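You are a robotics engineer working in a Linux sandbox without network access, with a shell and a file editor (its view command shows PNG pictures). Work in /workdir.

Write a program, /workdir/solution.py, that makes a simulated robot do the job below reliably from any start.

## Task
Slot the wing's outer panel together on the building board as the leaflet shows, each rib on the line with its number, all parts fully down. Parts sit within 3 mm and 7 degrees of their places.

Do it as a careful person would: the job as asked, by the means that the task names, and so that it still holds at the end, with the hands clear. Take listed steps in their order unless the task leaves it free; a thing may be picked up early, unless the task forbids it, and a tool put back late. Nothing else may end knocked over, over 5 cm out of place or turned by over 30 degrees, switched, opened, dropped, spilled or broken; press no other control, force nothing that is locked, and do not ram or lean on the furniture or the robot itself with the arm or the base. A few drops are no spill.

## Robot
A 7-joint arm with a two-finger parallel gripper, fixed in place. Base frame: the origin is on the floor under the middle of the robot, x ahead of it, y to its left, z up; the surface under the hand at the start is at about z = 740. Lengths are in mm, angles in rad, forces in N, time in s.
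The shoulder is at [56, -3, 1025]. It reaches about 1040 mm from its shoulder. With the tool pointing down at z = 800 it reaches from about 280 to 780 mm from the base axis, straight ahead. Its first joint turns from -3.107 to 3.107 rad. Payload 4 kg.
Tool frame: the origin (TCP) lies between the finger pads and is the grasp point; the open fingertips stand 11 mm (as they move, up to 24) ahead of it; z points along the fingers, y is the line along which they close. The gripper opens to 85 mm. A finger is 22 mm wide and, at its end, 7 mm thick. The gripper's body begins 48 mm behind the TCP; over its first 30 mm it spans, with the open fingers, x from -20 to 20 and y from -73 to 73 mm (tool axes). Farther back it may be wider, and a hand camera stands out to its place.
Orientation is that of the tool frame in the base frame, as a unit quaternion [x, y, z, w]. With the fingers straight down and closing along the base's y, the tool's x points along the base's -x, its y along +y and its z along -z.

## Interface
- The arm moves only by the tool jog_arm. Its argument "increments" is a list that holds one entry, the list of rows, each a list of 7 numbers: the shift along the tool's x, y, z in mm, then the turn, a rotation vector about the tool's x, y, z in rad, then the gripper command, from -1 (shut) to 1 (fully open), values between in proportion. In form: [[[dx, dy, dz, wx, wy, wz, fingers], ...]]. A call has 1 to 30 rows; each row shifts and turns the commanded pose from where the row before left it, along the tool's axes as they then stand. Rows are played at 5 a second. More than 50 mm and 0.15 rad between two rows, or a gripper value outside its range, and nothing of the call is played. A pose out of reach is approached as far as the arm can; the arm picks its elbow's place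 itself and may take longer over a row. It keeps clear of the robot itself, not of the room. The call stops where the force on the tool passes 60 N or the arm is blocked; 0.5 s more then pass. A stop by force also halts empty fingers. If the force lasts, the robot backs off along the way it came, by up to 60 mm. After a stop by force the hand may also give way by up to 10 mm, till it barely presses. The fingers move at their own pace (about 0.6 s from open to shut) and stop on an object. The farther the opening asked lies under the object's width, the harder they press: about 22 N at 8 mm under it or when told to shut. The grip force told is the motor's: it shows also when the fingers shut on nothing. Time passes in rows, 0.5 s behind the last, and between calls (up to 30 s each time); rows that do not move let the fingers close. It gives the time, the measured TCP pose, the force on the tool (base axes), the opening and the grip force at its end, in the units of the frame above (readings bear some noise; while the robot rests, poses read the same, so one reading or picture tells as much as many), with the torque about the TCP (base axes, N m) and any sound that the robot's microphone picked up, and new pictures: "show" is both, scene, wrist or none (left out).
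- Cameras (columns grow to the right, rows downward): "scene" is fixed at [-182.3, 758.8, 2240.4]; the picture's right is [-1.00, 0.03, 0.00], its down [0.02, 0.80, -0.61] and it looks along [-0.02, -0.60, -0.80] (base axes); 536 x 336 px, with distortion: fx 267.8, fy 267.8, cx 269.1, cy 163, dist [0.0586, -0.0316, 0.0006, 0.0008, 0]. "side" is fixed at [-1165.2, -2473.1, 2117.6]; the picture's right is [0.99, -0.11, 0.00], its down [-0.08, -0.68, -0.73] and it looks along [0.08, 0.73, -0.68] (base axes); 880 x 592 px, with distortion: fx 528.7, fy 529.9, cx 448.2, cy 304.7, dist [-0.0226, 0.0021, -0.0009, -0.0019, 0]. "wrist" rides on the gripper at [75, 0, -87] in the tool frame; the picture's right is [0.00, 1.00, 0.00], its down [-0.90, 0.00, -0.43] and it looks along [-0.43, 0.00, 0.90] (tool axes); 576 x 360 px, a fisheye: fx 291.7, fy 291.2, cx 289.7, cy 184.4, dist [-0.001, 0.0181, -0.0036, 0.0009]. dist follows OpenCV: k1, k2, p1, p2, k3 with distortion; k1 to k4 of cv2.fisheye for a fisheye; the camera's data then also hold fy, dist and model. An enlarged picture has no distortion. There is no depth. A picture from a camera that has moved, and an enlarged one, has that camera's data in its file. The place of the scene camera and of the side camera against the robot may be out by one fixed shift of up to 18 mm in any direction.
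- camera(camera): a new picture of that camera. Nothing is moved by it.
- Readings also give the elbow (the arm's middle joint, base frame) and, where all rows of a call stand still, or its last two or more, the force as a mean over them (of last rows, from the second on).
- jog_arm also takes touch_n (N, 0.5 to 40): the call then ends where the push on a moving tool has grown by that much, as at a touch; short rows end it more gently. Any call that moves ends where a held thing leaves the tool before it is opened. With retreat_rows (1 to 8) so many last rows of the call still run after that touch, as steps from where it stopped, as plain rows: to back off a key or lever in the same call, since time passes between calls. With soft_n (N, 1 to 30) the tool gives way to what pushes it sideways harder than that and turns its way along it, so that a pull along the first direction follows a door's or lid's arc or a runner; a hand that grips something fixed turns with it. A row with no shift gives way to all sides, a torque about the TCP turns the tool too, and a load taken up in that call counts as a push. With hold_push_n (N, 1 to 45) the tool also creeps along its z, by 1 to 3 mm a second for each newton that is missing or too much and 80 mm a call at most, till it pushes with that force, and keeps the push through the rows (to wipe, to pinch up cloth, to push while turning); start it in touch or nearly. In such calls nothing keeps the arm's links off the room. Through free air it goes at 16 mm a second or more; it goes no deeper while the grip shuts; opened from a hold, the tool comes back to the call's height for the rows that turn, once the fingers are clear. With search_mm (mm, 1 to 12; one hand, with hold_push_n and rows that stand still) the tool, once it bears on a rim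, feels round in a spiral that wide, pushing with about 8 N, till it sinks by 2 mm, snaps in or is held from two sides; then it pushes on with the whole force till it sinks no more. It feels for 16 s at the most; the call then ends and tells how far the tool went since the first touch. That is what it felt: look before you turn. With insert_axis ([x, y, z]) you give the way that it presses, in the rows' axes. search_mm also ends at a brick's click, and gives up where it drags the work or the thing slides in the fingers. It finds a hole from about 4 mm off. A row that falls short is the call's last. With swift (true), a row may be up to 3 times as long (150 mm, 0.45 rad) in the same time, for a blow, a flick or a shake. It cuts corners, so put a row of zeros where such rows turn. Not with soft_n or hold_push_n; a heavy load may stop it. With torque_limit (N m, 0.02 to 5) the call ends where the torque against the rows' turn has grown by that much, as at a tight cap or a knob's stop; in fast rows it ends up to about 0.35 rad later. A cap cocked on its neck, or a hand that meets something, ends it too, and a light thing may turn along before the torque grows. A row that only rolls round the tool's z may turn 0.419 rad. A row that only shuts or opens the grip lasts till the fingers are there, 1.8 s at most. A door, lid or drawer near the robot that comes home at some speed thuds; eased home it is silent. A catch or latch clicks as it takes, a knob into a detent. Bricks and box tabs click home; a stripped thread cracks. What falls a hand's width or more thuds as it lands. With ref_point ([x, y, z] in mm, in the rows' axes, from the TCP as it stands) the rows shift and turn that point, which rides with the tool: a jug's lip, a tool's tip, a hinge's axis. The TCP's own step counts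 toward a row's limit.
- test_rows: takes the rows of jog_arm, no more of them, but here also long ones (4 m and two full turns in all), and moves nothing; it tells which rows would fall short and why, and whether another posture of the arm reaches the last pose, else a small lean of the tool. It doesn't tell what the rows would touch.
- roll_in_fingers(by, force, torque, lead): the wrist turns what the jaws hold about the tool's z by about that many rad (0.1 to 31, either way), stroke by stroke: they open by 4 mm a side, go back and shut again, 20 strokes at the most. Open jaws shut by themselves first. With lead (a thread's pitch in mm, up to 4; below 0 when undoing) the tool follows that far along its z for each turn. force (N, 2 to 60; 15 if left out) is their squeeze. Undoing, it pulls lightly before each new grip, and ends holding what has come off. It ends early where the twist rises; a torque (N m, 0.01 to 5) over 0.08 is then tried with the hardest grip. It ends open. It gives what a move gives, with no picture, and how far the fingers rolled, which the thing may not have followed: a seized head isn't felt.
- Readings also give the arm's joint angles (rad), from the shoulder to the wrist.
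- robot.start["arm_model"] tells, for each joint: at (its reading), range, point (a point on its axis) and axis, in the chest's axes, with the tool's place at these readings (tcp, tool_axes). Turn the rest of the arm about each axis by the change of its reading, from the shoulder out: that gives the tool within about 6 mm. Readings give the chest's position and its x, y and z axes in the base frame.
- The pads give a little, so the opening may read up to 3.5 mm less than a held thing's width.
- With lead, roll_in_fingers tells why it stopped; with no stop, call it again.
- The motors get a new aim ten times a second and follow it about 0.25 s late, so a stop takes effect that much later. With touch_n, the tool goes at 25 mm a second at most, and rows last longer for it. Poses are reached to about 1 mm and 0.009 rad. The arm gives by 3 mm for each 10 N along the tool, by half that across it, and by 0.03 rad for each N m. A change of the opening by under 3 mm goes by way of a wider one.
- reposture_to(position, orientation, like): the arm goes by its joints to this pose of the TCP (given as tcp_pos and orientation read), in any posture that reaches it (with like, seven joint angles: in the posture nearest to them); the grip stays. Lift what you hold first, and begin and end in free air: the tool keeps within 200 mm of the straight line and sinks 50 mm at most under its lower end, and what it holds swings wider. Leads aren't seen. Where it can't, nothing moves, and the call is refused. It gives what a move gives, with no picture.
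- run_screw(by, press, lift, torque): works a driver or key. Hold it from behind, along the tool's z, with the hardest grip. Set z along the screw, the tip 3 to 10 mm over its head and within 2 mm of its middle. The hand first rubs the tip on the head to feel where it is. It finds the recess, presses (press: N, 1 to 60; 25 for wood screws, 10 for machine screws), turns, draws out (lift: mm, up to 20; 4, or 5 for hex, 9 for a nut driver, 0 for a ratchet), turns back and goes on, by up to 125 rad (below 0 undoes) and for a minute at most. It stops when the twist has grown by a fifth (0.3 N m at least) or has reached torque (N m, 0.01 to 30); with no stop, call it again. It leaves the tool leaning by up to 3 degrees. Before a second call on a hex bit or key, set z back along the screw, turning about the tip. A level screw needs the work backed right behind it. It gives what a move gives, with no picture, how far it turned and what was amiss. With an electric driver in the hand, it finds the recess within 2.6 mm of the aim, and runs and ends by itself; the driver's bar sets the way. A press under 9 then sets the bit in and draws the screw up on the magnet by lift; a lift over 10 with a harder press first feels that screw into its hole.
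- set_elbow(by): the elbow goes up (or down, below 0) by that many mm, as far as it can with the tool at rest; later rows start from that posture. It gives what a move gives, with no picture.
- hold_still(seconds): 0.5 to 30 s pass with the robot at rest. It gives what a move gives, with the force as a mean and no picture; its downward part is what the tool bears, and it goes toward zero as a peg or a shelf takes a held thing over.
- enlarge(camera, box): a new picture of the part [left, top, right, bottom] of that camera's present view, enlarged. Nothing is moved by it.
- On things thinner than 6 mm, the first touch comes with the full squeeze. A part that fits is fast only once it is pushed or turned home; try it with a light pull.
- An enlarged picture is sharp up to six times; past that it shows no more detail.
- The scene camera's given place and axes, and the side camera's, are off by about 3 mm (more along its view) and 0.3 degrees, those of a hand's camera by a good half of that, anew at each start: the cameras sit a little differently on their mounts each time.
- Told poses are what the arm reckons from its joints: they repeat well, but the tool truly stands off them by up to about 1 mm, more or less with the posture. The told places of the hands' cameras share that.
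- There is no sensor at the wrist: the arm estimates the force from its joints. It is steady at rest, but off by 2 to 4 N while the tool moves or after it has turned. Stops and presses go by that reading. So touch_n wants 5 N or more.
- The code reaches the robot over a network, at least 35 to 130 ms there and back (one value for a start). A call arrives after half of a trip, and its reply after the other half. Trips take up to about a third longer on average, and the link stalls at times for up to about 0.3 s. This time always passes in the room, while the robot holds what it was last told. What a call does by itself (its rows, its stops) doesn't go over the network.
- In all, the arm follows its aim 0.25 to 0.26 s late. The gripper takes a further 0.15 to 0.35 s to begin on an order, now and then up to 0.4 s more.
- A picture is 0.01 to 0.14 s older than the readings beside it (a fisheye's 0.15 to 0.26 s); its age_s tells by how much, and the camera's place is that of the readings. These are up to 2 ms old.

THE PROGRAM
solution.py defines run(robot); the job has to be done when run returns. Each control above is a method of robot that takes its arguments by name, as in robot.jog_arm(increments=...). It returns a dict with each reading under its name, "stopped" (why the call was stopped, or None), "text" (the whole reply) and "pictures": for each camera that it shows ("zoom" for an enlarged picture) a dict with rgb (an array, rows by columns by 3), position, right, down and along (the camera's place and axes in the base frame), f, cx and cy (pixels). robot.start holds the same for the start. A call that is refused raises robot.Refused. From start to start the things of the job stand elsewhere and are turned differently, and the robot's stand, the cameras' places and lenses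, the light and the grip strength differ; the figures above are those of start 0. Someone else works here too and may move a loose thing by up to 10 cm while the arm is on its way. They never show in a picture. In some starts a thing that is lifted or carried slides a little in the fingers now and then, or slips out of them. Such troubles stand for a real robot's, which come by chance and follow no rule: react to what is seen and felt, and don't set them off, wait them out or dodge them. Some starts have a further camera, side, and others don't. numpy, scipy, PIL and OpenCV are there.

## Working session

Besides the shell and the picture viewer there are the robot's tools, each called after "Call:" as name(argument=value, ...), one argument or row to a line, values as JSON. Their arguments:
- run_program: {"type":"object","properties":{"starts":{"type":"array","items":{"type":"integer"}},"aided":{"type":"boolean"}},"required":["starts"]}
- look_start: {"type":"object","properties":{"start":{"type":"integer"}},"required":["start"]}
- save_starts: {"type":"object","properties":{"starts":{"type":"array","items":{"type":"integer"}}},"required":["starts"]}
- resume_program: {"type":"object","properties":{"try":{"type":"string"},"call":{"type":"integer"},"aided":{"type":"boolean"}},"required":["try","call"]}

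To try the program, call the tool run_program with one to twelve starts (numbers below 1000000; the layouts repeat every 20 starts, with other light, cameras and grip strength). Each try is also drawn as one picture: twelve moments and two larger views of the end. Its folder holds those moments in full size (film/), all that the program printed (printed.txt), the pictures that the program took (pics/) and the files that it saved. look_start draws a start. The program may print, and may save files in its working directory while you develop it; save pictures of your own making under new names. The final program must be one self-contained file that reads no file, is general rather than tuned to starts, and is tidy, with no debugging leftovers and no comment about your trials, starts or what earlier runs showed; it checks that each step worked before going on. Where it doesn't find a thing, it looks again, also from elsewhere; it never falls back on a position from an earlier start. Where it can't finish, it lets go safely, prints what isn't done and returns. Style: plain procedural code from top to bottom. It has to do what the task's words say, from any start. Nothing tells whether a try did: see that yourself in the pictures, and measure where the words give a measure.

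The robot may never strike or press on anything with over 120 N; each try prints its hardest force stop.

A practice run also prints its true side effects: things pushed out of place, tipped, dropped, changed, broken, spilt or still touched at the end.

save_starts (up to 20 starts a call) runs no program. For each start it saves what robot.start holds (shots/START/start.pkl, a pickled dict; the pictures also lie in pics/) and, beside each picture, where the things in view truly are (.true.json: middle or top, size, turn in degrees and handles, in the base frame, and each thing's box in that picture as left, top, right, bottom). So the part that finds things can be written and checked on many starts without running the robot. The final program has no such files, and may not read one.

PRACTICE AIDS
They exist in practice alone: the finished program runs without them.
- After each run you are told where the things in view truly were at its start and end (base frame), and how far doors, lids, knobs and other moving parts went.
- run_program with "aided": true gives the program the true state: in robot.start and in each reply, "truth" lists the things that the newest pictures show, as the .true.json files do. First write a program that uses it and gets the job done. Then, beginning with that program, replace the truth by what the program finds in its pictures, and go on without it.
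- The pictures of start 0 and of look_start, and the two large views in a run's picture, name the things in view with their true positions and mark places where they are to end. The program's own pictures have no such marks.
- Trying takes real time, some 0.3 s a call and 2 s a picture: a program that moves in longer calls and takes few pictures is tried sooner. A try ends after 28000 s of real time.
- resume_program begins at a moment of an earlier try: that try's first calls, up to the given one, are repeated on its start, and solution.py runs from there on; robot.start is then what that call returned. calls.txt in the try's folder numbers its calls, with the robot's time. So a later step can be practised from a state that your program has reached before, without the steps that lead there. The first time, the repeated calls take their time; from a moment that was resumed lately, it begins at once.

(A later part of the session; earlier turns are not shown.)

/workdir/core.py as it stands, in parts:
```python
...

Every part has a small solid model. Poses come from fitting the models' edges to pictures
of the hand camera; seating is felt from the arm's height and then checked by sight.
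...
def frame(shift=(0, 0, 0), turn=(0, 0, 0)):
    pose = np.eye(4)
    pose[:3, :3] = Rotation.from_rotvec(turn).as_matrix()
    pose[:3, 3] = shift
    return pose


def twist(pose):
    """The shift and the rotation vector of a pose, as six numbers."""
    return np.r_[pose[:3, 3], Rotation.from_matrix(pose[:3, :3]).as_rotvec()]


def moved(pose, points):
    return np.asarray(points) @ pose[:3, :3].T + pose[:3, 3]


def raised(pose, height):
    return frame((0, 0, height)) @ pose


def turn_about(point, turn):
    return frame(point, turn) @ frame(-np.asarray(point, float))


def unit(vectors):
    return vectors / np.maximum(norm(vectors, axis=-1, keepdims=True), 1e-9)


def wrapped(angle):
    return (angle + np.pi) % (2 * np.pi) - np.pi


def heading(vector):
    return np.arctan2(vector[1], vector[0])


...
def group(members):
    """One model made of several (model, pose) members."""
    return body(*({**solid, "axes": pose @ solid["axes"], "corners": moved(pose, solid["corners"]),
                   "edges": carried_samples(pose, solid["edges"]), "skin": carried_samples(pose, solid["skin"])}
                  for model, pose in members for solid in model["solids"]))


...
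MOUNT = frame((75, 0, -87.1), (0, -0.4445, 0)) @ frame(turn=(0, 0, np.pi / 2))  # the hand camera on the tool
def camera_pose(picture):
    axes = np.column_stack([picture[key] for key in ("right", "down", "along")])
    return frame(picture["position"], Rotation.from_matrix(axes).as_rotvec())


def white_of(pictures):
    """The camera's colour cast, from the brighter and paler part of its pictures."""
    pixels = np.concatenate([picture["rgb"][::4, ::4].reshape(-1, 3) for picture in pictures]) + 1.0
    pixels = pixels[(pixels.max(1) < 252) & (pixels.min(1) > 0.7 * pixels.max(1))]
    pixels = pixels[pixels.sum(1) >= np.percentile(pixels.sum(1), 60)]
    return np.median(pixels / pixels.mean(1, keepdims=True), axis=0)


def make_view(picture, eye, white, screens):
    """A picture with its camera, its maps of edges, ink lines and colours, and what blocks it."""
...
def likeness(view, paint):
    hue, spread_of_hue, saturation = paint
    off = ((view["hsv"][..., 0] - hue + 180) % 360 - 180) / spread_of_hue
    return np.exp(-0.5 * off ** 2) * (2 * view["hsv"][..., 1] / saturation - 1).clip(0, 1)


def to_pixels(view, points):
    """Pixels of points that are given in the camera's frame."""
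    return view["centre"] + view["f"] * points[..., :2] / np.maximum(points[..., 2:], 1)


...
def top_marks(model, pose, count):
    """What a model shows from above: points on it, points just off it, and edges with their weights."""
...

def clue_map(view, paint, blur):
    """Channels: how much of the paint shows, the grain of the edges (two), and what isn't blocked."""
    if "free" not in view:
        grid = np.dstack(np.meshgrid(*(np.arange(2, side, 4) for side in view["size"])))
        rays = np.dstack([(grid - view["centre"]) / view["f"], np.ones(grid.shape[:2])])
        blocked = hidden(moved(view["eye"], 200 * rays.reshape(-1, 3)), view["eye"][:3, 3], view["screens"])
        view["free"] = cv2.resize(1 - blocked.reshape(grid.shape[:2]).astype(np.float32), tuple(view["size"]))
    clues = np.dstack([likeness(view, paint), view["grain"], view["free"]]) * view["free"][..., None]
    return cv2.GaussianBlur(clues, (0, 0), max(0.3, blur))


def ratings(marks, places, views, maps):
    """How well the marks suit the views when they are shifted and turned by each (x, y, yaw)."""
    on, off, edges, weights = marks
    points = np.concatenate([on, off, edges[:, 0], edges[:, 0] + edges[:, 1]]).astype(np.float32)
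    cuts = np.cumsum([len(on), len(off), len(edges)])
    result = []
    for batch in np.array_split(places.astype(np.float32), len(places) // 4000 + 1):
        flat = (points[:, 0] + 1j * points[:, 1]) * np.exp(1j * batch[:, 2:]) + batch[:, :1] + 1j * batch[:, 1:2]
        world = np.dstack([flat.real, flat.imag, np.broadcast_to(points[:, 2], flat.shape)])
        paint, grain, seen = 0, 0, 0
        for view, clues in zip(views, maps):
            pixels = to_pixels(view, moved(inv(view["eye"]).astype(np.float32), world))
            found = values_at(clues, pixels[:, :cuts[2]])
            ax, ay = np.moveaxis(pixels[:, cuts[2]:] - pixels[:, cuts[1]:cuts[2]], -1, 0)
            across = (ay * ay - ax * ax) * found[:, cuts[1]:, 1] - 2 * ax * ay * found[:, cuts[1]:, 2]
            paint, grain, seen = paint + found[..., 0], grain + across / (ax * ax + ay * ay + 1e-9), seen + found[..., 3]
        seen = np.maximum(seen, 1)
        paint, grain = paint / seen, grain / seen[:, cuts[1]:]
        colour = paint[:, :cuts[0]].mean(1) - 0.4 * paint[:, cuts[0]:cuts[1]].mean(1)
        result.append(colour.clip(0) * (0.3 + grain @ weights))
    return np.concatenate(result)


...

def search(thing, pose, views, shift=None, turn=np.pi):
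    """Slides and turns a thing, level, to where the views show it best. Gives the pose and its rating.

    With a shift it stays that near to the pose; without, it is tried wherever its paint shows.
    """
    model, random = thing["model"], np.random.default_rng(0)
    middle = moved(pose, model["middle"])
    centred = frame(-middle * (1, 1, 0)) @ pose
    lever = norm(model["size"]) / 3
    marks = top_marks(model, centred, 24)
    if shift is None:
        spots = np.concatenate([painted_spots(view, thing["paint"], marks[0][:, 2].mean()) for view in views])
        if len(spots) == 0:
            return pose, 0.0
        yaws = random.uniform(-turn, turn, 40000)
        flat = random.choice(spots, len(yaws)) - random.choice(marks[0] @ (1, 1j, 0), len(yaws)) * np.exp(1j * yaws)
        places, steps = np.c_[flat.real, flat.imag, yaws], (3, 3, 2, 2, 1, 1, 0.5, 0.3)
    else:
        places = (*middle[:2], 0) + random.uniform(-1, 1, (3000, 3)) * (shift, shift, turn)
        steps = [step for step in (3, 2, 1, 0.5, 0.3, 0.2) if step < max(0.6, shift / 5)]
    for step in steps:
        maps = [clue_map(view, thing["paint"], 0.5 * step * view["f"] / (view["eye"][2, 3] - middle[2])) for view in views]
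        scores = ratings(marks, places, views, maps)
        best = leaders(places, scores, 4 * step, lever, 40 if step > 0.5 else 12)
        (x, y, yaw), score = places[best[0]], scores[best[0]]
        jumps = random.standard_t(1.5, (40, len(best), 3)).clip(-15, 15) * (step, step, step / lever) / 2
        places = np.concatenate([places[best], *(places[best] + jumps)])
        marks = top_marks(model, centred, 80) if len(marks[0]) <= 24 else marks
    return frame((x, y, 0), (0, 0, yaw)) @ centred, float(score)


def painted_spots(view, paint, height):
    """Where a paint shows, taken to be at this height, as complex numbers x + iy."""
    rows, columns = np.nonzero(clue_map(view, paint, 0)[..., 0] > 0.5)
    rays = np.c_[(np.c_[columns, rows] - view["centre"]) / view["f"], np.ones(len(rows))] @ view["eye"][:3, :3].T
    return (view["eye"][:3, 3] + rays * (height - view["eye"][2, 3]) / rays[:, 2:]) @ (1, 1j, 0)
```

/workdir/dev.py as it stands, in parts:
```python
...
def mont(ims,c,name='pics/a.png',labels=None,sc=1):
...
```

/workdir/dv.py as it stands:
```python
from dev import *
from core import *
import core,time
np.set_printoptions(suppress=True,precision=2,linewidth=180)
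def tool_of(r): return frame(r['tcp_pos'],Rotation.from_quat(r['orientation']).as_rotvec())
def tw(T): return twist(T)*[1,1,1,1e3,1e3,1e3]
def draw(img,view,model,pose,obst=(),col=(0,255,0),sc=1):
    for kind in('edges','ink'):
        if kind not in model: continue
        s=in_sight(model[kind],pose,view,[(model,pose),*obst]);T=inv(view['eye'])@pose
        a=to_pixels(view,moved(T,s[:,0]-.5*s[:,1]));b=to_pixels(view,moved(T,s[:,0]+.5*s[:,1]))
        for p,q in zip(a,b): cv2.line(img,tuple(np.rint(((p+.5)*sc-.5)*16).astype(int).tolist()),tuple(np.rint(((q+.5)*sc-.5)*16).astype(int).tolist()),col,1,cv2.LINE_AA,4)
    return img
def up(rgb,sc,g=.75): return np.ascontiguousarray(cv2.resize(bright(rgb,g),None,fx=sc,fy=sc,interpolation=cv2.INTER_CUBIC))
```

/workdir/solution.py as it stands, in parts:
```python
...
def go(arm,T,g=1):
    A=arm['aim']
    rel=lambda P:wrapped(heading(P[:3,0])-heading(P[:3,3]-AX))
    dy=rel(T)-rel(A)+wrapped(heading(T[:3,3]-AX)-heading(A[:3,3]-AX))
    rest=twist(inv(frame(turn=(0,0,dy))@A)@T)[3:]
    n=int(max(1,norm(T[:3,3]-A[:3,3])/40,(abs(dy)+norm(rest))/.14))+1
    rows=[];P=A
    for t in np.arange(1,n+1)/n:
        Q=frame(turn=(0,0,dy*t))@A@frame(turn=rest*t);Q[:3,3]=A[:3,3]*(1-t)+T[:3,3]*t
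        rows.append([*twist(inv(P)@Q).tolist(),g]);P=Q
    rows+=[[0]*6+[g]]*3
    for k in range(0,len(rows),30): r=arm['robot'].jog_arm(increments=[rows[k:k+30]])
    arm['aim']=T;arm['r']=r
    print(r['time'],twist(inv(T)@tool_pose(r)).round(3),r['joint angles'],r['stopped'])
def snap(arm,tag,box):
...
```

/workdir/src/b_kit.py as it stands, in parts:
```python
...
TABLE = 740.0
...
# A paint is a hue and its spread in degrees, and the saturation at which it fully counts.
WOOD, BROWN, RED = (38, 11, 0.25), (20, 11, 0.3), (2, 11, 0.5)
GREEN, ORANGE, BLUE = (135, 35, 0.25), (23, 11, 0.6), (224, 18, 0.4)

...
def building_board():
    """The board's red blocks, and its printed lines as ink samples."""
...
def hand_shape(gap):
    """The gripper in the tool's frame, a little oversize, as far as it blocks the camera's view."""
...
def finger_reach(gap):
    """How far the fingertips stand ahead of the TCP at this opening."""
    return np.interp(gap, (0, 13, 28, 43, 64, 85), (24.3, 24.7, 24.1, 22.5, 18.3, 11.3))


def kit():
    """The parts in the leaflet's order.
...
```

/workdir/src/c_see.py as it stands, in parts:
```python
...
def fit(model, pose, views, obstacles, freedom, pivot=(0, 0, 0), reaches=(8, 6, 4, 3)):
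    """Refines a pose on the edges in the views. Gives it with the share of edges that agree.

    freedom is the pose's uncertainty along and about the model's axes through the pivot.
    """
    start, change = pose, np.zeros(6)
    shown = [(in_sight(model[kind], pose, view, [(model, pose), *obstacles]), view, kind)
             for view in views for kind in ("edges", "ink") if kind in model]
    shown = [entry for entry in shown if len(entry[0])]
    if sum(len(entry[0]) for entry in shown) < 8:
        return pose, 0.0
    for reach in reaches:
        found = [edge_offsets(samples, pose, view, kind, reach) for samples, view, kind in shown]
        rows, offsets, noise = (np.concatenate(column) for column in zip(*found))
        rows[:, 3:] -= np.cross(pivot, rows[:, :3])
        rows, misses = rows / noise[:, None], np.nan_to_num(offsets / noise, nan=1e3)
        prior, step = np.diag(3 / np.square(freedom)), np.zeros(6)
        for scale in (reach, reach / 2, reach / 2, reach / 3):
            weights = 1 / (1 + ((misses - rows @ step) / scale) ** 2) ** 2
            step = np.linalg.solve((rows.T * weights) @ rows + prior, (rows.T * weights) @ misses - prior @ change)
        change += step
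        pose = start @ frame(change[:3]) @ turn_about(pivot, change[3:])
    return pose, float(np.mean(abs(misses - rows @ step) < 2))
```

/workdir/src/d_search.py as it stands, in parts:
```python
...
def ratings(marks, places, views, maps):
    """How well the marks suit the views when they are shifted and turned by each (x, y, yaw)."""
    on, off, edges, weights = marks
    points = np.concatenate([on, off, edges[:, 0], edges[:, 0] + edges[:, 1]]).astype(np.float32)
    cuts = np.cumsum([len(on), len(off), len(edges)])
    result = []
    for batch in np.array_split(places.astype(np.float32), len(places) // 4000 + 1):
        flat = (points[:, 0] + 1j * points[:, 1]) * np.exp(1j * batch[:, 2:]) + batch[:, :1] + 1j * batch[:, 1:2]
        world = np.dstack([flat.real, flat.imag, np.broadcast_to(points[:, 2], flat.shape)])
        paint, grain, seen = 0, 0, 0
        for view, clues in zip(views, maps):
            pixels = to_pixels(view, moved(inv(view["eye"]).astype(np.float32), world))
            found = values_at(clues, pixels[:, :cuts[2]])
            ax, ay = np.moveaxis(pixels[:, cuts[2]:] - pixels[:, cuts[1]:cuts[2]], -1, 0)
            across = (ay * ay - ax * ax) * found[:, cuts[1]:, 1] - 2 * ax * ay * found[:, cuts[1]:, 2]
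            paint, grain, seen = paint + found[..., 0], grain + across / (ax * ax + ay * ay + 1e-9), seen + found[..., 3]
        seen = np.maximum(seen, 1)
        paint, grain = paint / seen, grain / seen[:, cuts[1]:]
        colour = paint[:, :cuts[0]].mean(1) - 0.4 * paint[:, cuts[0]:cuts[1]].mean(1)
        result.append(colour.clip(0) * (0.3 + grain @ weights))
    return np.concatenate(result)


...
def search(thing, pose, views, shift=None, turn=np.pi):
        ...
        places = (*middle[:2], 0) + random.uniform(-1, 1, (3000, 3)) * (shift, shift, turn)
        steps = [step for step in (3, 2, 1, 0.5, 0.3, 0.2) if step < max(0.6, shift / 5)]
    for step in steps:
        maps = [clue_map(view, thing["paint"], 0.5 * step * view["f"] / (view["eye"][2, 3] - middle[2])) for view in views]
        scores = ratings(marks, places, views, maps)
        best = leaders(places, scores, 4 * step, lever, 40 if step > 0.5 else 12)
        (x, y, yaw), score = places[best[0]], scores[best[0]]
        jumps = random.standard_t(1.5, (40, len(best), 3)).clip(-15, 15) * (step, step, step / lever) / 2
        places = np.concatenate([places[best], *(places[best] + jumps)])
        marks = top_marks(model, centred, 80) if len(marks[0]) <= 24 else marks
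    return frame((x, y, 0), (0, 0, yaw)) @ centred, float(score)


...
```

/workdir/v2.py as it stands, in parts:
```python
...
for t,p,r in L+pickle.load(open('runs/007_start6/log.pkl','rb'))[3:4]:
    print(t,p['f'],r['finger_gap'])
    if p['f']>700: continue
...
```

```bash
cd /workdir && python3 - <<'E'
s=open('src/b_kit.py').read()
s=s.replace("(38, 11, 0.25), (20, 11, 0.3)","(37, 10, 0.22), (19, 10, 0.28)").replace("(135, 35, 0.25), (23, 11, 0.6), (224, 18, 0.4)","(130, 25, 0.17), (23, 11, 0.6), (226, 16, 0.34)")
open('src/b_kit.py','w').write(s)
s=open('src/d_search.py').read()
a=s.index('def clue_map');b=s.index('def ratings')
s=s[:a]+'''def clue_map(view, paint, others):
    """Channels: how much of the paint shows, the grain of the edges (two), and what isn't taken by others."""
    free = np.ones(view["size"][::-1], np.float32)
    for model, pose in [*view["screens"], *others]:
        for solid in model["solids"]:
            corners = to_pixels(view, moved(inv(view["eye"]) @ pose, solid["corners"]))
            hull = cv2.convexHull(corners.clip(-2e4, 2e4).round().astype(np.int32))
            cv2.polylines(cv2.fillConvexPoly(free, hull, 0), [hull], True, 0, 3)
    return np.dstack([likeness(view, paint), view["grain"], free]) * free[..., None]


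'''+s[b:]
s=s.replace("def search(thing, pose, views, shift=None, turn=np.pi):","def search(thing, pose, views, others=(), shift=None, turn=np.pi):")
s=s.replace('''    if shift is None:
        spots = np.concatenate([painted_spots(view, thing["paint"], marks[0][:, 2].mean()) for view in views])''','''    clues = [clue_map(view, thing["paint"], others) for view in views]
    if shift is None:
        spots = np.concatenate([painted_spots(view, clue, marks[0][:, 2].mean()) for view, clue in zip(views, clues)])''')
s=s.replace('''        maps = [clue_map(view, thing["paint"], 0.5 * step * view["f"] / (view["eye"][2, 3] - middle[2])) for view in views]''','''        maps = [cv2.GaussianBlur(clue, (0, 0), 0.1 + 0.5 * step * view["f"] / (view["eye"][2, 3] - middle[2]))
                for view, clue in zip(views, clues)]''')
s=s.replace("def painted_spots(view, paint, height):","def painted_spots(view, clues, height):").replace("clue_map(view, paint, 0)[..., 0]","clues[..., 0]")
open('src/d_search.py','w').write(s)
E
cat > src/e_arm.py <<'E'


# ---------------------------------------------------------------- moving

SHOULDER = np.array([60.0, 0.0, 1025.0])
WRIST = (0, 0, -309.5)  # in the tool's frame
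STRETCH = (258, 726)  # least and most distance from the shoulder to the wrist


def upright(position, yaw, pitch=0.0):
    """The tool pointing down, with its camera side towards yaw; pitch swings the fingers that way."""
    return frame(position, (0, 0, yaw)) @ frame(turn=(np.pi, 0, 0)) @ frame(turn=(0, pitch, 0))


def to_polar(pose):
    offset, yaw = pose[:3, 3] - SHOULDER, heading(pose[:3, 0])
    lean = twist(inv(upright(offset, yaw)) @ pose)[3:]
    return np.r_[norm(offset[:2]), heading(offset), offset[2], wrapped(yaw - heading(offset)), lean]


def from_polar(radius, azimuth, height, yaw, *lean):
    position = SHOULDER + (radius * np.cos(azimuth), radius * np.sin(azimuth), height)
    return upright(position, azimuth + yaw) @ frame(turn=lean)


def overreach(pose):
    stretch = norm(moved(pose, WRIST) - SHOULDER)
    return stretch - np.clip(stretch, *STRETCH)


def lean_to_reach(pose, pivot):
    """The least turn about the pivot that brings a pose of the tool within the arm's reach."""
    axis = unit(np.cross(pose[:3, 3] - SHOULDER, (0, 0, 1))) * np.sign(overreach(pose))
    for angle in np.arange(0, 0.7, 0.005):
        if overreach(turn_about(pivot, angle * axis) @ pose) == 0:
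            break
    return turn_about(pivot, angle * axis)


def take_reading(cell, reading):
    cell["reading"] = reading
    cell["tool"] = frame(reading["tcp_pos"], Rotation.from_quat(reading["orientation"]).as_rotvec())


def move(cell, *targets, pace=40, gap=None, rest=0):
    """Takes the tool through the targets, at pace mm a row, with the fingers set to this gap."""
    cell["gap"] = cell["gap"] if gap is None else gap
    poses = [cell["aim"]]
    for target in targets:
        start, end = to_polar(poses[-1]), to_polar(target)
        change = end - start
        length = norm(change[:3] * (1, max(start[0], end[0]), 1))
        count = int(max(length / pace, (abs(change[1] + change[3]) + norm(change[4:])) / 0.14)) + 1
        poses += [from_polar(*place) for place in np.linspace(start, end, count + 1)[1:]]
    poses += poses[-1:] * rest
    rows = [[*twist(inv(a) @ b).tolist(), min(1.0, cell["gap"] / 42.5 - 1)] for a, b in zip(poses, poses[1:])]
    for first in range(0, len(rows), 30):
        take_reading(cell, cell["robot"].jog_arm(increments=[rows[first:first + 30]]))
        if cell["reading"]["stopped"]:
            cell["aim"] = cell["tool"]
            return False
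    arrived = norm(cell["tool"][:3, 3] - poses[-1][:3, 3]) < 15
    cell["aim"] = poses[-1] if arrived else cell["tool"]
    return arrived


def miss(cell, target, points):
    """How far these points, which ride with the tool, are off sideways from where the target puts them."""
    return abs((moved(inv(target) @ cell["tool"], points) - points)[:, :2]).max()


def settle(cell, target, points, tolerance, tries=8):
    """The arm follows its aim only to about a millimetre, so the aim is trimmed till the tool is there."""
    for _ in range(tries):
        if miss(cell, target, points) < tolerance:
            return True
        trim = twist(inv(target) @ cell["aim"]) - 0.5 * twist(inv(target) @ cell["tool"])
        aim = target @ frame(trim[:3].clip(-1, 1), trim[3:].clip(-0.01, 0.01))
        move(cell, raised(aim, 2), aim)
    return False


def tidy_posture(cell):
    """Brings the elbow back over the line from the shoulder to the hand, if it has wandered off."""
    if abs(cell["reading"]["joint angles"][2]) < 0.6:
        return
    move(cell, raised(cell["aim"], max(0, TABLE + 190 - cell["aim"][2, 3])))
    _, azimuth, _, yaw = to_polar(cell["aim"])[:4].tolist()
    try:
        take_reading(cell, cell["robot"].reposture_to(
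            position=cell["aim"][:3, 3].tolist(), like=[azimuth, 0.4, 0, 1.6, 0, 1.1, yaw],
            orientation=Rotation.from_matrix(cell["aim"][:3, :3]).as_quat().tolist()))
    except cell["robot"].Refused:
        pass


# ---------------------------------------------------------------- looking

def photograph(cell, points=None, margin=12):
    """An enlarged picture from the hand camera that holds the points, or the widest useful one."""
    lens = cell["robot"].start["pictures"]["wrist"]
    size, centre = np.array(lens["rgb"].shape[1::-1]), np.array([lens["cx"], lens["cy"]])
    low, high = centre - 200, centre + 200
    if points is not None:
        rays = moved(inv(cell["tool"] @ MOUNT), points)
        pixels = centre + lens["f"] * unit(rays[:, :2]) * np.arccos(unit(rays)[:, 2:])
        low, high = pixels.min(0) - margin, pixels.max(0) + margin
    low = low.clip((centre - 220).clip(0), size - 60)
    box = np.r_[low, high.clip(low + 60, np.minimum(centre + 220, size))]
    return cell["robot"].enlarge(camera="wrist", box=box.astype(int).tolist())["pictures"]["zoom"]


def view_of(cell, picture):
    told = camera_pose(picture)
    hand = (hand_shape(cell["reading"]["finger_gap"]), told @ inv(MOUNT))
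    return make_view(picture, told @ cell["lens error"], cell["white"], [hand])


def vantage(point, yaw, distance, pitch=0.0, aside=0.0):
    """A pose of the tool from which the camera sees the point just over the fingers."""
    pose = upright((0, 0, 0), yaw, pitch)
    pose[:3, 3] = point - moved(pose @ MOUNT, distance * unit(np.array([aside, -0.12, 1])))
    return lean_to_reach(pose, point) @ pose


def go_high(cell, target, gap=None, rest=2):
    """Goes to the target without passing lower than a safe height on the way."""
    safe = TABLE + 105
    ends = [raised(pose, safe - pose[2, 3]) for pose in (cell["aim"], target) if pose[2, 3] < safe]
    return move(cell, *ends, target, gap=gap, rest=rest)


def outward(axes, point):
    """The heading of whichever of these axes, either way round, points most nearly away from the robot."""
    return heading(max([*axes, *-np.array(axes)], key=lambda axis: axis[:2] @ (point - SHOULDER)[:2]))


def inspect(cell, model, pose, aside=0.0, margin=25, pitch=0.1):
    """Goes where the whole of a thing shows, and takes a view of it."""
    middle, length = moved(pose, model["middle"]), model["size"].max()
    across = pose[:3, int(model["size"][0] > 250)]
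    go_high(cell, vantage(middle, outward([across], middle), min(250, 150 + 0.4 * length), pitch, aside), gap=0)
    return view_of(cell, photograph(cell, moved(pose, model["corners"]), margin))
E
cat > src/f_find.py <<'E'


# ---------------------------------------------------------------- finding things

ON_ITS_BASE = (3, 3, 0.7, 0.003, 0.003, 0.03)
ANYHOW = (3, 3, 3, 0.03, 0.03, 0.03)


def survey(cell, radius=540, offset=0.0):
    """Views from above in a fan over the table."""
    azimuths = np.radians([-25, 15, 55, 95]) + offset
    if abs(to_polar(cell["aim"])[1] - azimuths[0]) > abs(to_polar(cell["aim"])[1] - azimuths[-1]):
        azimuths = azimuths[::-1]
    pictures = []
    for azimuth in azimuths:
        go_high(cell, from_polar(radius - 40, azimuth, TABLE + 300 - SHOULDER[2], 0, 0, 0.35, 0), gap=0, rest=3)
        pictures.append(photograph(cell))
    cell.setdefault("white", white_of(pictures))
    return [view_of(cell, picture) for picture in pictures]


def calibrate(cell):
    """Finds the board's exact pose, and how the camera sits on the hand, from views all round."""
    board, pairs = cell["board"], []
    for x, yaw, pitch, distance in ((-60, 1.5, 0, 170), (-70, 0, 0, 170), (20, 0, 0.5, 220),
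                                    (110, 0, 0, 170), (100, -1.5, 0, 170), (20, -1.5, 0.5, 200)):
        go_high(cell, vantage(moved(board["pose"], (x, 20, 0)), heading(board["pose"][:3, 1]) + yaw, distance, pitch), rest=3)
        view = view_of(cell, photograph(cell))
        pose, _ = search(board, board["pose"], [view], shift=6, turn=0.02)
        pose, agreement = fit(board["model"], pose, [view], [], ANYHOW, reaches=(8, 6, 6, 4, 4, 3))
        note("cal", tw(inv(board["pose"]) @ pose), agreement)
        if agreement > 0.4:
            pairs.append((view["eye"], inv(view["eye"]) @ pose))
    if len(pairs) < 4:
        return False

    def mismatch(values):
        error, pose = frame(values[:3], values[3:6]), board["pose"] @ frame(values[6:9], values[9:])
        gaps = [twist(inv(pose) @ eye @ error @ seen) / (0.3, 0.3, 0.4, 0.0015, 0.0015, 0.001) for eye, seen in pairs]
        return np.r_[np.ravel(gaps), values[:6] / (1.5, 1.5, 2.5, 0.003, 0.003, 0.003), pose[2, :2] / 0.001]

    values = least_squares(mismatch, np.zeros(12), loss="soft_l1", x_scale="jac").x
    note("lens", values * np.tile([1, 1, 1, 1e3, 1e3, 1e3], 2), abs(mismatch(values)).max())
    cell["lens error"] = frame(values[:3], values[3:6])
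    board["pose"] = board["pose"] @ frame(values[6:9], values[9:])
    return True


def locate(cell, thing, height, views, others=()):
    """Finds a thing in the survey, then makes sure of it from close by. Gives its pose and that view."""
    pose, rating = search(thing, frame((0, 0, height)), views, others)
    if rating < 0.1:
        return None, None
    view = inspect(cell, thing["model"], pose, margin=70, pitch=0.3)
    pose, rating = search(thing, pose, [view], others)
    pose, agreement = fit(thing["model"], pose, [view], [], ON_ITS_BASE)
    note("locate", thing.get("name"), twist(pose), rating, agreement)
    return (pose, view) if rating > 0.2 and agreement > 0.4 else (None, None)


def find_strips(cell, views):
    strips = [part for part in cell["parts"].values() if "bay" in part]
    rack = {"model": group((part["model"], frame((0, part["bay"], 0))) for part in strips if part["paint"] == WOOD),
            "paint": WOOD}
    pose, _ = locate(cell, rack, TABLE + 12, views)
    for part in strips if pose is not None else []:
        part["pose"] = pose @ frame((0, part["bay"], 0))
    return pose is not None


def find_ribs(cell, views):
    """Finds the rack of ribs and tells them apart by their lengths."""
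    ribs = [part for part in cell["parts"].values() if part["name"].startswith("rib")]
    bays = [frame((0, 28 * (k - 4.5), 0)) for k in range(10)]
    rack = {"model": group((ribs[7]["model"], bay) for bay in bays), "paint": WOOD}
    pose, view = locate(cell, rack, TABLE + 6, views)
    if pose is None:
        return False
    clues = cv2.GaussianBlur(clue_map(view, WOOD, []), (0, 0), 1.0)
    options = []
    for turned in (pose, pose @ turn_about(rack["model"]["middle"], (0, 0, np.pi))):
        slides = np.arange(-16, 16, 0.5)
        places = np.array([[*turned[:2, :2] @ (slide, bay[1, 3] + side), 0]
                           for slide in slides for bay in bays for side in (-0.6, 0, 0.6)])
        table = np.array([ratings(top_marks(part["model"], turned, 200), places, [view], [clues]) for part in ribs])
        for slide, scores in zip(slides, table.reshape(10, len(slides), 10, 3).max(3).swapaxes(0, 1)):
            pairing = linear_sum_assignment(scores, maximize=True)
            options.append((scores[pairing].mean(), turned @ frame((slide, 0, 0)), pairing[1]))
    score, pose, order = max(options, key=lambda option: option[0])
    note("ribs", score, np.argsort(order) + 1)
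    for part, k in zip(ribs, order):
        part["pose"] = pose @ bays[k]
    return True
E
cat > src/g_job.py <<'E'


# ---------------------------------------------------------------- fitting the parts

def neighbours(cell, part):
    return [(other["model"], other["pose"]) for other in [cell["board"], *cell["parts"].values()]
            if other is not part and other.get("pose") is not None]


def choose_grasp(cell, part):
    """The tool's pose on the part, leaning as little as the reach to both its places allows."""
    width, x, z = part["grip"]
    places = (part["pose"], cell["board"]["pose"] @ part["home"])
    options = []
    for yaw, pitch in itertools.product((0, np.pi), np.arange(-0.3, 0.31, 0.02)):
        grasp = upright((x, 0, z), yaw, pitch) @ frame((0, 0, -finger_reach(width)))
        strain = sum(abs(overreach(raised(place @ grasp, 30))) for place in places)
        winding = max(abs(to_polar(place @ grasp)[3]) for place in places)
        options.append((strain + 150 * abs(pitch) + 20 * winding, grasp))
    return min(options, key=lambda option: option[0])[1]


def pick(cell, part):
    model, width = part["model"], part["grip"][0]
    view = inspect(cell, model, part["pose"], aside=0.3 * (120 < model["size"][0] < 250))
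    pose, rating = search(part, part["pose"], [view], shift=4, turn=0.03)
    pose, agreement = fit(model, pose, [view], neighbours(cell, part), (2, 2, 0.7, 0.02, 0.003, 0.02))
    note("see", part["name"], tw(inv(part["pose"]) @ pose), rating, agreement)
    part["pose"] = pose
    target = pose @ choose_grasp(cell, part)
    move(cell, raised(target, 35), gap=width + 8)
    move(cell, raised(target, 3), pace=12)
    move(cell, target)
    settle(cell, target, np.array([[0, 0, 20]]), 0.5, 3)
    before = cell["tool"]
    move(cell, gap=0, rest=4)
    note("grasp", tw(inv(target) @ before), tw(inv(target) @ cell["tool"]), cell["reading"]["finger_gap"], cell["reading"]["contact_force"])
    held = inv(cell["tool"]) @ pose
    planned = inv(target) @ pose
    slip = twist(inv(planned @ frame((part["grip"][1], 0, 0))) @ held @ frame((part["grip"][1], 0, 0)))
    part["held"] = planned @ frame(slip[:3] * (1, 0, 1)) @ turn_about((part["grip"][1], 0, 0), slip[3:] * (0, 1, 0))
    move(cell, raised(cell["aim"], 30), pace=10)
    note("lifted", cell["reading"]["finger_gap"], cell["reading"]["grip_force"], cell["reading"]["stopped"])


def place(cell, part):
    board, model = cell["board"], part["model"]
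    width, x, z = part["grip"]
    hover = part["hover"]
    target = board["pose"] @ part["home"] @ inv(part["held"])
    lean = lean_to_reach(raised(target, hover), moved(board["pose"] @ part["home"], (x, -width / 2, 0)))
    go_high(cell, raised(lean @ target, hover), rest=3)
    note("carried", cell["reading"]["finger_gap"], cell["reading"]["stopped"])
    view = view_of(cell, photograph(cell, moved(cell["tool"], [(0, -35, 25), (0, 35, 25), (90, 0, 25)])))
    tool = view["screens"][0][1]
    pose, agreement = fit(model, tool @ part["held"], [view], [], (1.5, 0.3, 0.7, 0.01, 0.01, 0.005), (x, 0, z))
    note("held", tw(inv(tool @ part["held"]) @ pose), agreement)
    part["held"] = inv(tool) @ pose
    around = neighbours(cell, part)[1:] + [(model, pose)]
    site, agreement = fit(board["model"], board["pose"], [view], around, (0.7, 0.7, 0.3, 0.001, 0.001, 0.002), moved(part["home"], (x, 0, 0)))
    note("site", tw(inv(board["pose"] @ part["home"]) @ site @ part["home"]), agreement)
    target = lean @ site @ part["home"] @ inv(part["held"])
    points = moved(part["held"], [(x - 0.3 * model["size"][0], 0, 0), (x + 0.3 * model["size"][0], 0, 0)])
    move(cell, raised(target, hover))
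    note("settle", settle(cell, raised(target, hover), points, 0.4), tw(inv(target) @ cell["tool"]))
    aim = raised(cell["aim"], -(cell["tool"][2, 3] - target[2, 3]))
    nudges = [(r * dx, r * dy, 0) for r in (1, 1.8) for dx, dy in ((1, 0), (-1, 0), (0, 1), (0, -1))]
    height = hover
    while True:
        level = max(height - 4.5, -3.5)
        move(cell, raised(aim, level), pace=5)
        height = cell["tool"][2, 3] - target[2, 3]
        note(" down", level, height, tw(inv(target) @ cell["tool"]), cell["reading"]["contact_force"])
        if height - level < 2.2 and level > -3.5:
            continue
        if height < 0.8 or not nudges:
            break
        move(cell, raised(aim @ frame(nudges.pop(0)), level), raised(aim, level))
        height = cell["tool"][2, 3] - target[2, 3]
    move(cell, raised(aim, height - 0.5))
    move(cell, gap=width + 6, rest=3)
    move(cell, raised(cell["aim"], 30), pace=15)
    home = board["pose"] @ part["home"]
    view = inspect(cell, model, home, aside=0.3 * (120 < model["size"][0] < 250))
    part["pose"], agreement = fit(model, home, [view], neighbours(cell, part), (2, 2, 2, 0.03, 0.02, 0.02))
    note("check", part["name"], tw(inv(home) @ part["pose"]), agreement, cell["reading"]["time"])


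def run(robot):
    cell = {"robot": robot, "gap": 85, "lens error": np.eye(4), "parts": kit(),
            "board": {"model": building_board(), "paint": RED}}
    take_reading(cell, robot.start)
    cell["aim"] = cell["tool"]
    tidy_posture(cell)
    views = survey(cell)
    cell["board"]["pose"], _ = search(cell["board"], frame((0, 0, TABLE + 14)), views)
    calibrate(cell)
    find_strips(cell, views)
    find_ribs(cell, views)
    parts = cell["parts"]
    for name, hover in zip(parts, [36, 29, 15, 15] + [22] * 10 + [20, 12, 20, 10, 10]):
        parts[name]["hover"] = hover
    for part in parts.values():
        if "pose" not in part:
            part["pose"], _ = locate(cell, part, TABLE + {"brace": 4, "servo tray": 14, "servo": 0}[part["name"]], views, neighbours(cell, part))
        if part["pose"] is None:
            continue
        tidy_posture(cell)
        pick(cell, part)
        place(cell, part)
    go_high(cell, raised(cell["aim"], 60))
E
cat > src/z_dev.py <<'E'


# ---- development hooks
import pickle,time,traceback
np.set_printoptions(suppress=True,precision=2,linewidth=200)
_LOG=open('notes.txt','w');_PICS=[];_FITS=[];_CELL={}
def tw(T): return twist(T)*[1,1,1,1e3,1e3,1e3]
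def note(*a):
    print(f'[{len(_PICS)-1}]',*[round(float(x),2) if isinstance(x,(float,np.floating)) else x for x in a],file=_LOG,flush=True)
_view_of=view_of
def view_of(cell,picture):
    v=_view_of(cell,picture);v['n']=len(_PICS);_CELL['c']=cell
    _PICS.append(dict(pic={**picture,'rgb':cv2.imencode('.png',picture['rgb'])[1]},eye=v['eye'],white=cell['white'],gap=cell['reading']['finger_gap'],tool=v['screens'][0][1],time=cell['reading']['time'],
        poses={k:p.get('pose') for k,p in {**cell['parts'],'board':cell['board']}.items()}))
    return v
_fit=fit
def fit(model,pose,views,*a,**k):
    r=_fit(model,pose,views,*a,**k);c=_CELL['c']
    name=next((n for n,p in {**c['parts'],'board':c['board']}.items() if p['model'] is model),None)
    for v in views:_FITS.append((v['n'],name,pose,r[0],r[1]))
    return r
_take=take_reading
def take_reading(cell,r):
    _take(cell,r);_CELL['calls']=_CELL.get('calls',-1)+1
    if r.get('stopped') or 'sound' in r.get('text','') : note('EVENT',r['time'],r.get('stopped'),r['tcp_pos'],r['finger_gap'],r['contact_force'],{k:v for k,v in r.items() if 'sound' in k or 'hear' in k})
_run=run
def run(robot):
    t=time.process_time()
    try:_run(robot)
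    except Exception: note(traceback.format_exc());print('CRASH')
    note('cpu',time.process_time()-t)
    pickle.dump((_PICS,_FITS),open('log.pkl','wb'))
E
cat > build.sh <<'E'
#!/bin/bash
cd /workdir; cat src/[a-y]_*.py > core.py; cat src/[a-z]_*.py > solution.py
cat >> core.py <<'F'
def tw(T): return twist(T)*[1,1,1,1e3,1e3,1e3]
def note(*a): print(*[round(float(x),2) if isinstance(x,(float,np.floating)) else x for x in a])
F
python3 -c "import core"
E
./build.sh
cat > v5.py <<'E'
from dv import *
F=pickle.load(open('found.pkl','rb'))
for s in [1,2,3,6,7,8,9,10,14,16,19]:
    L=pickle.load(open(f'runs/007_start{s}/log.pkl','rb'))
    w=white_of([l[1] for l in L[:3]])
    V=[make_view(p,camera_pose(p),w,[(hand_shape(85),camera_pose(p)@inv(MOUNT))]) for t,p,r in L]
    core.inspect=lambda *a,**k:V[5]
    t=time.time();cell={'parts':kit()};find_ribs(cell,V[:3]);print(time.time()-t)
E
python3 v5.py
```

```text
locate None [669.3  263.63 745.74   0.    -0.     0.65] 0.48 0.69
ribs 0.54 [ 5  9  2  7  3 10  6  1  8  4]
4.034163236618042
locate None [ 489.12 -233.57  748.6    -0.01   -0.      0.17] 0.41 0.58
ribs 0.55 [ 5  9  2  7  3 10  6  1  8  4]
4.070503234863281
locate None [432.26 355.97 742.14   0.     0.     0.61] 0.3 0.66
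ribs 0.49 [ 9  2  7  3 10  6  1  8  4  5]
4.459173202514648
locate None [512.79 307.8  745.67  -0.    -0.     0.71] 0.49 0.66
ribs 0.54 [ 5  9  2  7  3 10  6  1  8  4]
7.562662124633789
locate None [645.96 304.72 746.74   0.    -0.     0.89] 0.51 0.73
ribs 0.55 [ 5  9  2  7  3 10  6  1  8  4]
5.74613881111145
locate None [671.78 298.07 743.46  -0.01   0.     0.64] 0.37 0.71
ribs 0.51 [ 4  5  9  2  7  3 10  6  1  8]
5.8394529819488525
locate None [617.59 280.77 747.71  -0.01  -0.     0.84] 0.35 0.54
ribs 0.48 [ 4  8  2  7  3  9  6  1  5 10]
5.166405200958252
locate None [518.16 371.16 748.94   0.    -0.     0.7 ] 0.37 0.66
ribs 0.49 [ 9  2  7  3 10  6  1  8  4  5]
6.267924547195435
locate None [673.51 276.9  745.13  -0.     0.     0.91] 0.48 0.72
ribs 0.54 [ 5  9  2  7  3 10  6  1  8  4]
4.047630310058594
locate None [590.89 261.78 746.76  -0.     0.     1.03] 0.54 0.77
ribs 0.58 [ 5  9  2  7  3 10  6  1  8  4]
4.097586393356323
locate None [ 507.29 -195.4   748.73   -0.     -0.     -0.01] 0.43 0.74
ribs 0.59 [ 5  9  2  7  3 10  6  1  8  4]
4.2163920402526855
```

```bash
cd /workdir && python3 - <<'E'
s=open('src/d_search.py').read()
s=s.replace('''        places = np.concatenate([places[best], *(places[best] + jumps)])
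''','''        ways = np.exp(1j * (yaw + heading(pose[:3, 0]))) * np.array([1, 1j])
        slides = np.outer(np.arange(-(shift or 90), shift or 90, step), ways).ravel()
        places = np.concatenate([places[best], *(places[best] + jumps),
                                 (x, y, yaw) + np.c_[slides.real, slides.imag, np.zeros(len(slides))]])
''')
open('src/d_search.py','w').write(s)
s=open('src/c_see.py').read()
s=s.replace("np.diag(3 / np.square(freedom))","np.diag((2 + len(rows) / 50) / np.square(freedom))")
open('src/c_see.py','w').write(s)
E
./build.sh; python3 v5.py
```

```text
locate None [669.3  263.64 745.8    0.     0.     0.65] 0.48 0.68
ribs 0.54 [ 5  9  2  7  3 10  6  1  8  4]
4.2552454471588135
locate None [ 489.2  -234.27  746.89   -0.     -0.      0.17] 0.41 0.46
ribs 0.48 [ 4  8  1  6  2  9  5  3  7 10]
4.466613292694092
locate None [464.53 310.24 742.88  -0.     0.     0.61] 0.3 0.61
ribs 0.48 [ 4  5  9  2  7  3 10  6  1  8]
3.7136552333831787
locate None [512.8  307.79 745.73  -0.    -0.     0.71] 0.49 0.66
ribs 0.54 [ 5  9  2  7  3 10  6  1  8  4]
3.79706072807312
locate None [645.94 304.71 746.68   0.    -0.     0.89] 0.51 0.73
ribs 0.55 [ 5  9  2  7  3 10  6  1  8  4]
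4.140768527984619
locate None [671.78 298.12 743.83  -0.     0.     0.64] 0.37 0.7
ribs 0.51 [ 4  5  9  2  7  3 10  6  1  8]
4.285790205001831
locate None [617.8  280.47 746.88  -0.    -0.     0.84] 0.36 0.44
ribs 0.44 [ 4  8  1  6  2  9  5  3  7 10]
4.478305816650391
locate None [536.14 349.7  748.5    0.    -0.     0.7 ] 0.41 0.7
ribs 0.54 [ 5  9  2  7  3 10  6  1  8  4]
3.696681499481201
locate None [673.52 276.91 745.24  -0.     0.     0.91] 0.48 0.72
ribs 0.54 [ 5  9  2  7  3 10  6  1  8  4]
3.8019988536834717
locate None [590.91 261.82 746.64   0.     0.     1.03] 0.54 0.77
ribs 0.58 [ 5  9  2  7  3 10  6  1  8  4]
3.7998342514038086
locate None [ 507.29 -195.39  748.39   -0.     -0.     -0.01] 0.43 0.73
ribs 0.58 [ 5  9  2  7  3 10  6  1  8  4]
3.8672597408294678
```

```bash
cd /workdir && cat > v6.py <<'E'
from dv import *
ims=[]
K=kit();rack={'model':group([(K['rib 8']['model'],frame((0,28*(k-4.5),0))) for k in range(10)]),'paint':WOOD}
for s in [2,3,8]:
    L=pickle.load(open(f'runs/007_start{s}/log.pkl','rb'))
    w=white_of([l[1] for l in L[:3]]);p=L[5][1]
    v=make_view(p,camera_pose(p),w,[(hand_shape(85),camera_pose(p)@inv(MOUNT))])
    P,sc=search(rack,frame((0,0,746)),[v]);print(sc)
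    c=clue_map(v,WOOD,[])
    ims+=[draw(up(p['rgb'],1),v,rack['model'],P),c[...,0]*255,np.hypot(c[...,1],c[...,2])*255]
mont(ims,3,sc=.9)
E
python3 v6.py
```

```text
0.40614363331722736
0.302514898998629
0.37278007176134853
```

View /workdir/pics/a.png

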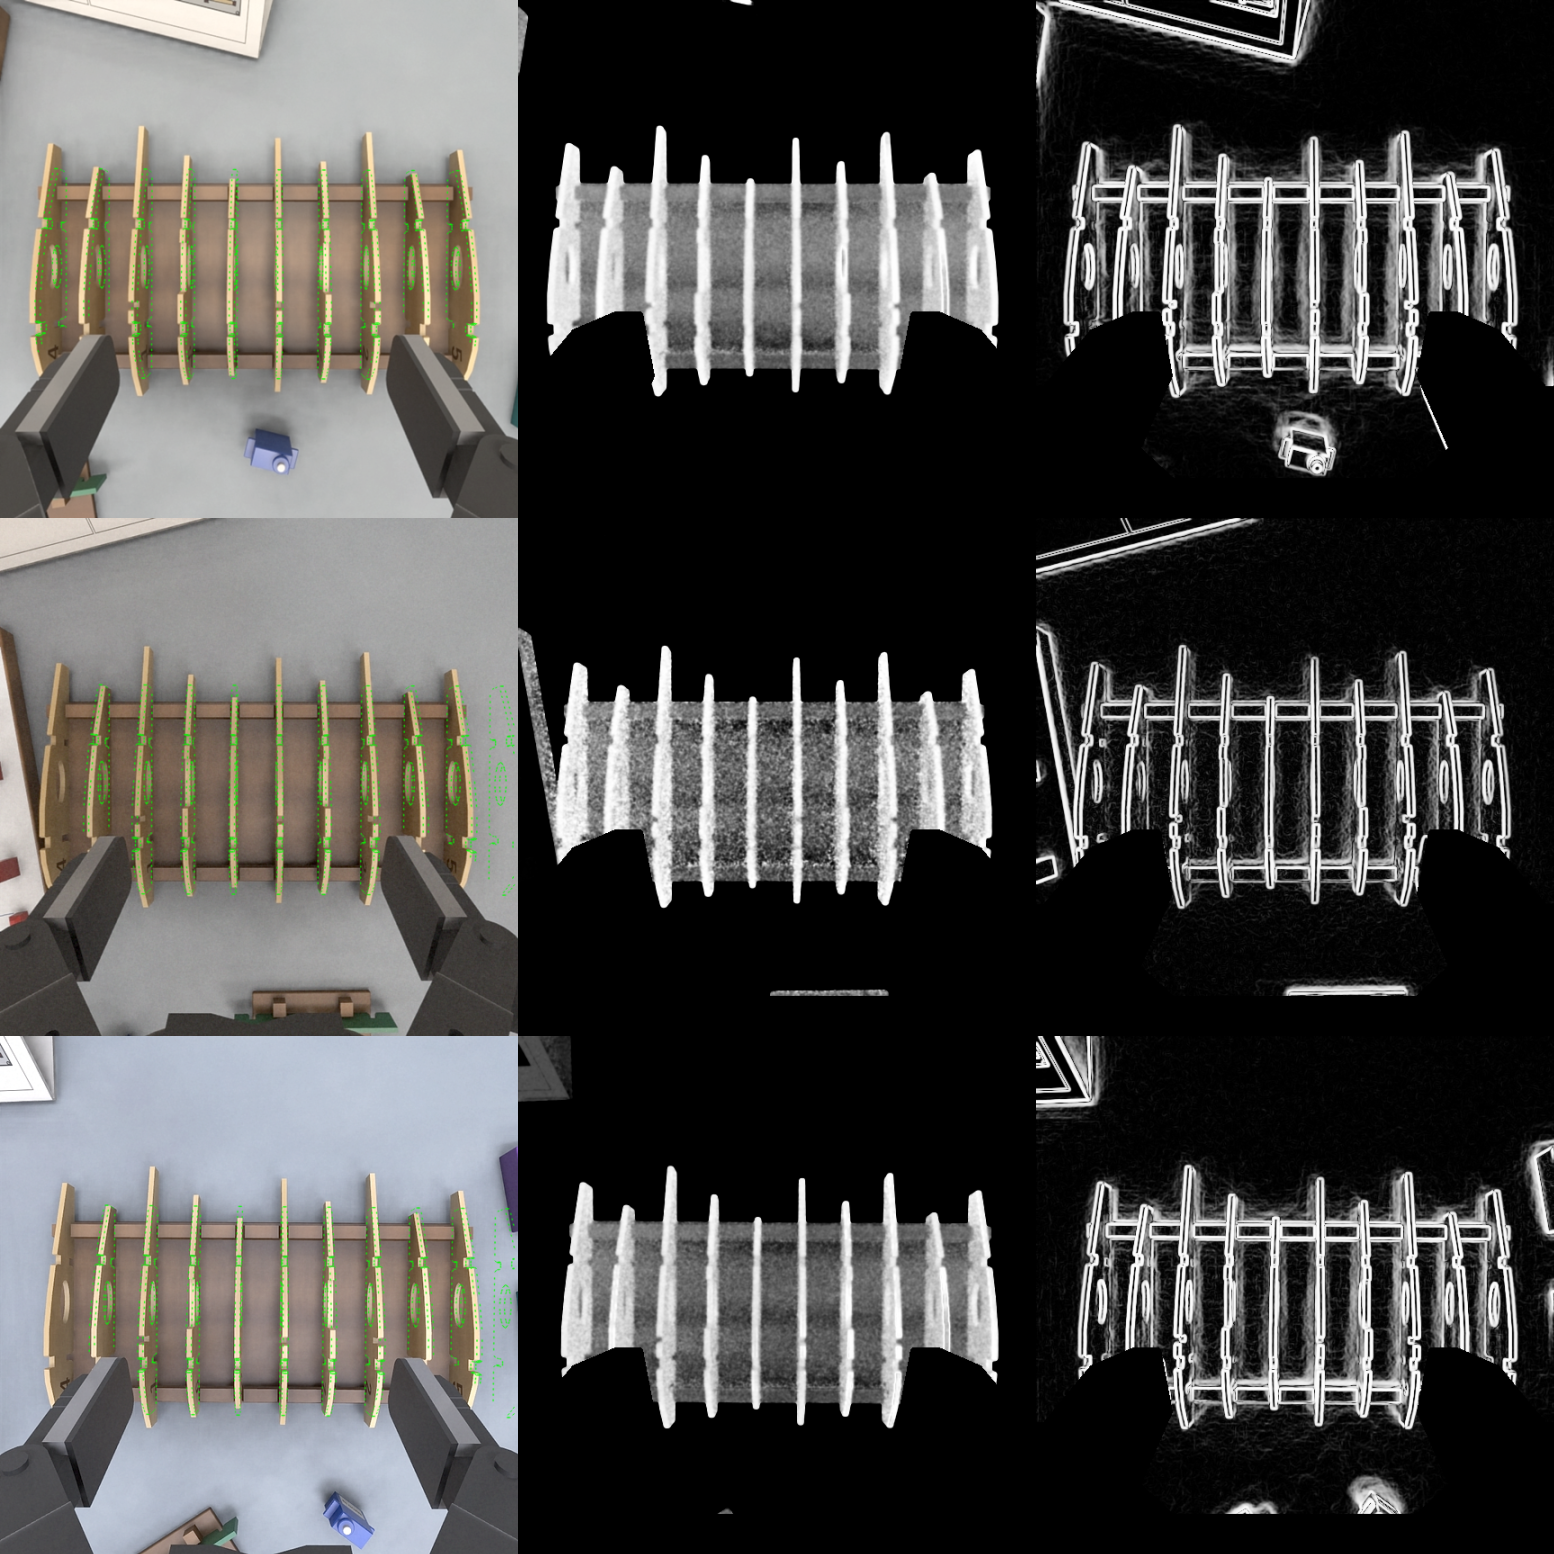

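```bash
cd /workdir && python3 - <<'E'
s=open('src/d_search.py').read()
a=s.index("        seen = np.maximum(seen, 1)");b=s.index("    return np.concatenate(result)")
s=s[:a]+'''        paint, grain, seen = paint / seen.clip(1), grain / seen[:, cuts[1]:].clip(1), seen.clip(0, 1)
        colour = paint[:, :cuts[0]].mean(1) - 0.4 * paint[:, cuts[0]:cuts[1]].mean(1)
        shown = seen.mean(1).clip(0.75)
        result.append(colour.clip(0) / shown * (0.3 + grain @ weights / shown))
'''+s[b:]
open('src/d_search.py','w').write(s)
s=open('src/f_find.py').read()
s=s.replace("for k in range(10)]\n    rack","for k in range(-1, 11)]\n    rack").replace("for bay in bays), \"paint\"","for bay in bays[1:-1]), \"paint\"").replace("np.arange(-16, 16, 0.5)","np.arange(-24, 24, 0.6)").replace("len(slides), 10, 3)","len(slides), len(bays), 3)")
s=s.replace("ON_ITS_BASE = (3, 3, 0.7, 0.003, 0.003, 0.03)","ON_ITS_BASE = (3, 3, 0.7, 0.0005, 0.0005, 0.03)")
open('src/f_find.py','w').write(s)
E
./build.sh; python3 v5.py | grep ribs
```

```text
ribs 0.61 [ 5  9  2  7  3 10  6  1  8  4]
ribs 0.64 [ 5  9  2  7  3 10  6  1  8  4]
ribs 0.61 [ 5  9  2  7  3 10  6  1  8  4]
ribs 0.61 [ 5  9  2  7  3 10  6  1  8  4]
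ribs 0.51 [ 4  8  5  9  2  7  3 10  6  1]
ribs 0.61 [ 5  9  2  7  3 10  6  1  8  4]
ribs 0.61 [ 5  9  2  7  3 10  6  1  8  4]
ribs 0.65 [ 5  9  2  7  3 10  6  1  8  4]
ribs 0.58 [ 4  5  9  2  7  3 10  6  1  8]
```

Call:
run_program(
  starts=[0],
  aided=true,
)

```text
start 0: the program ran to its end; ended at 70 s after 26 calls; force stops 0; side effects: none; picture: runs/008_start0/film.png
truly, at the start (base frame, mm): main spar middle [301.0, 111.0, 761.0], turned -90.0 degrees; thin spar cap middle [323.0, 111.0, 754.0], turned -90.0 degrees; leading edge middle [346.0, 111.0, 758.0], turned -90.0 degrees; rear spar middle [370.0, 111.0, 758.0], turned -90.0 degrees; trailing edge middle [398.0, 112.0, 757.0], turned -90.0 degrees; top spar middle [425.0, 112.0, 755.0], turned -90.0 degrees; wing rib middle [535.0, -215.0, 761.0], turned -79.0 degrees; wing rib middle [536.0, -244.0, 761.0], turned -79.0 degrees; wing rib middle [549.0, -270.0, 761.0], turned -79.0 degrees; wing rib middle [549.0, -298.0, 761.0], turned -79.0 degrees; wing rib middle [550.0, -326.0, 761.0], turned -79.0 degrees; wing rib middle [563.0, -352.0, 761.0], turned -79.0 degrees; wing rib middle [564.0, -381.0, 761.0], turned -79.0 degrees; wing rib middle [574.0, -407.0, 761.0], turned -79.0 degrees; wing rib middle [572.0, -436.0, 761.0], turned -79.0 degrees; wing rib middle [582.0, -463.0, 761.0], turned -79.0 degrees
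truly, at the end (base frame, mm): main spar middle [301.0, 111.0, 761.0], turned -90.0 degrees; thin spar cap middle [323.0, 111.0, 754.0], turned -90.0 degrees; leading edge middle [346.0, 111.0, 758.0], turned -90.0 degrees; rear spar middle [370.0, 111.0, 758.0], turned -90.0 degrees; trailing edge middle [398.0, 112.0, 757.0], turned -90.0 degrees; top spar middle [425.0, 112.0, 755.0], turned -90.0 degrees; wing rib middle [535.0, -215.0, 761.0], turned -79.0 degrees; wing rib middle [536.0, -244.0, 761.0], turned -79.0 degrees; wing rib middle [549.0, -270.0, 761.0], turned -79.0 degrees; wing rib middle [549.0, -298.0, 761.0], turned -79.0 degrees; wing rib middle [550.0, -326.0, 761.0], turned -79.0 degrees; wing rib middle [563.0, -352.0, 761.0], turned -79.0 degrees; wing rib middle [564.0, -381.0, 761.0], turned -79.0 degrees; wing rib middle [574.0, -407.0, 761.0], turned -79.0 degrees; wing rib middle [572.0, -436.0, 761.0], turned -79.0 degrees; wing rib middle [582.0, -463.0, 761.0], turned -79.0 degrees
CRASH
```

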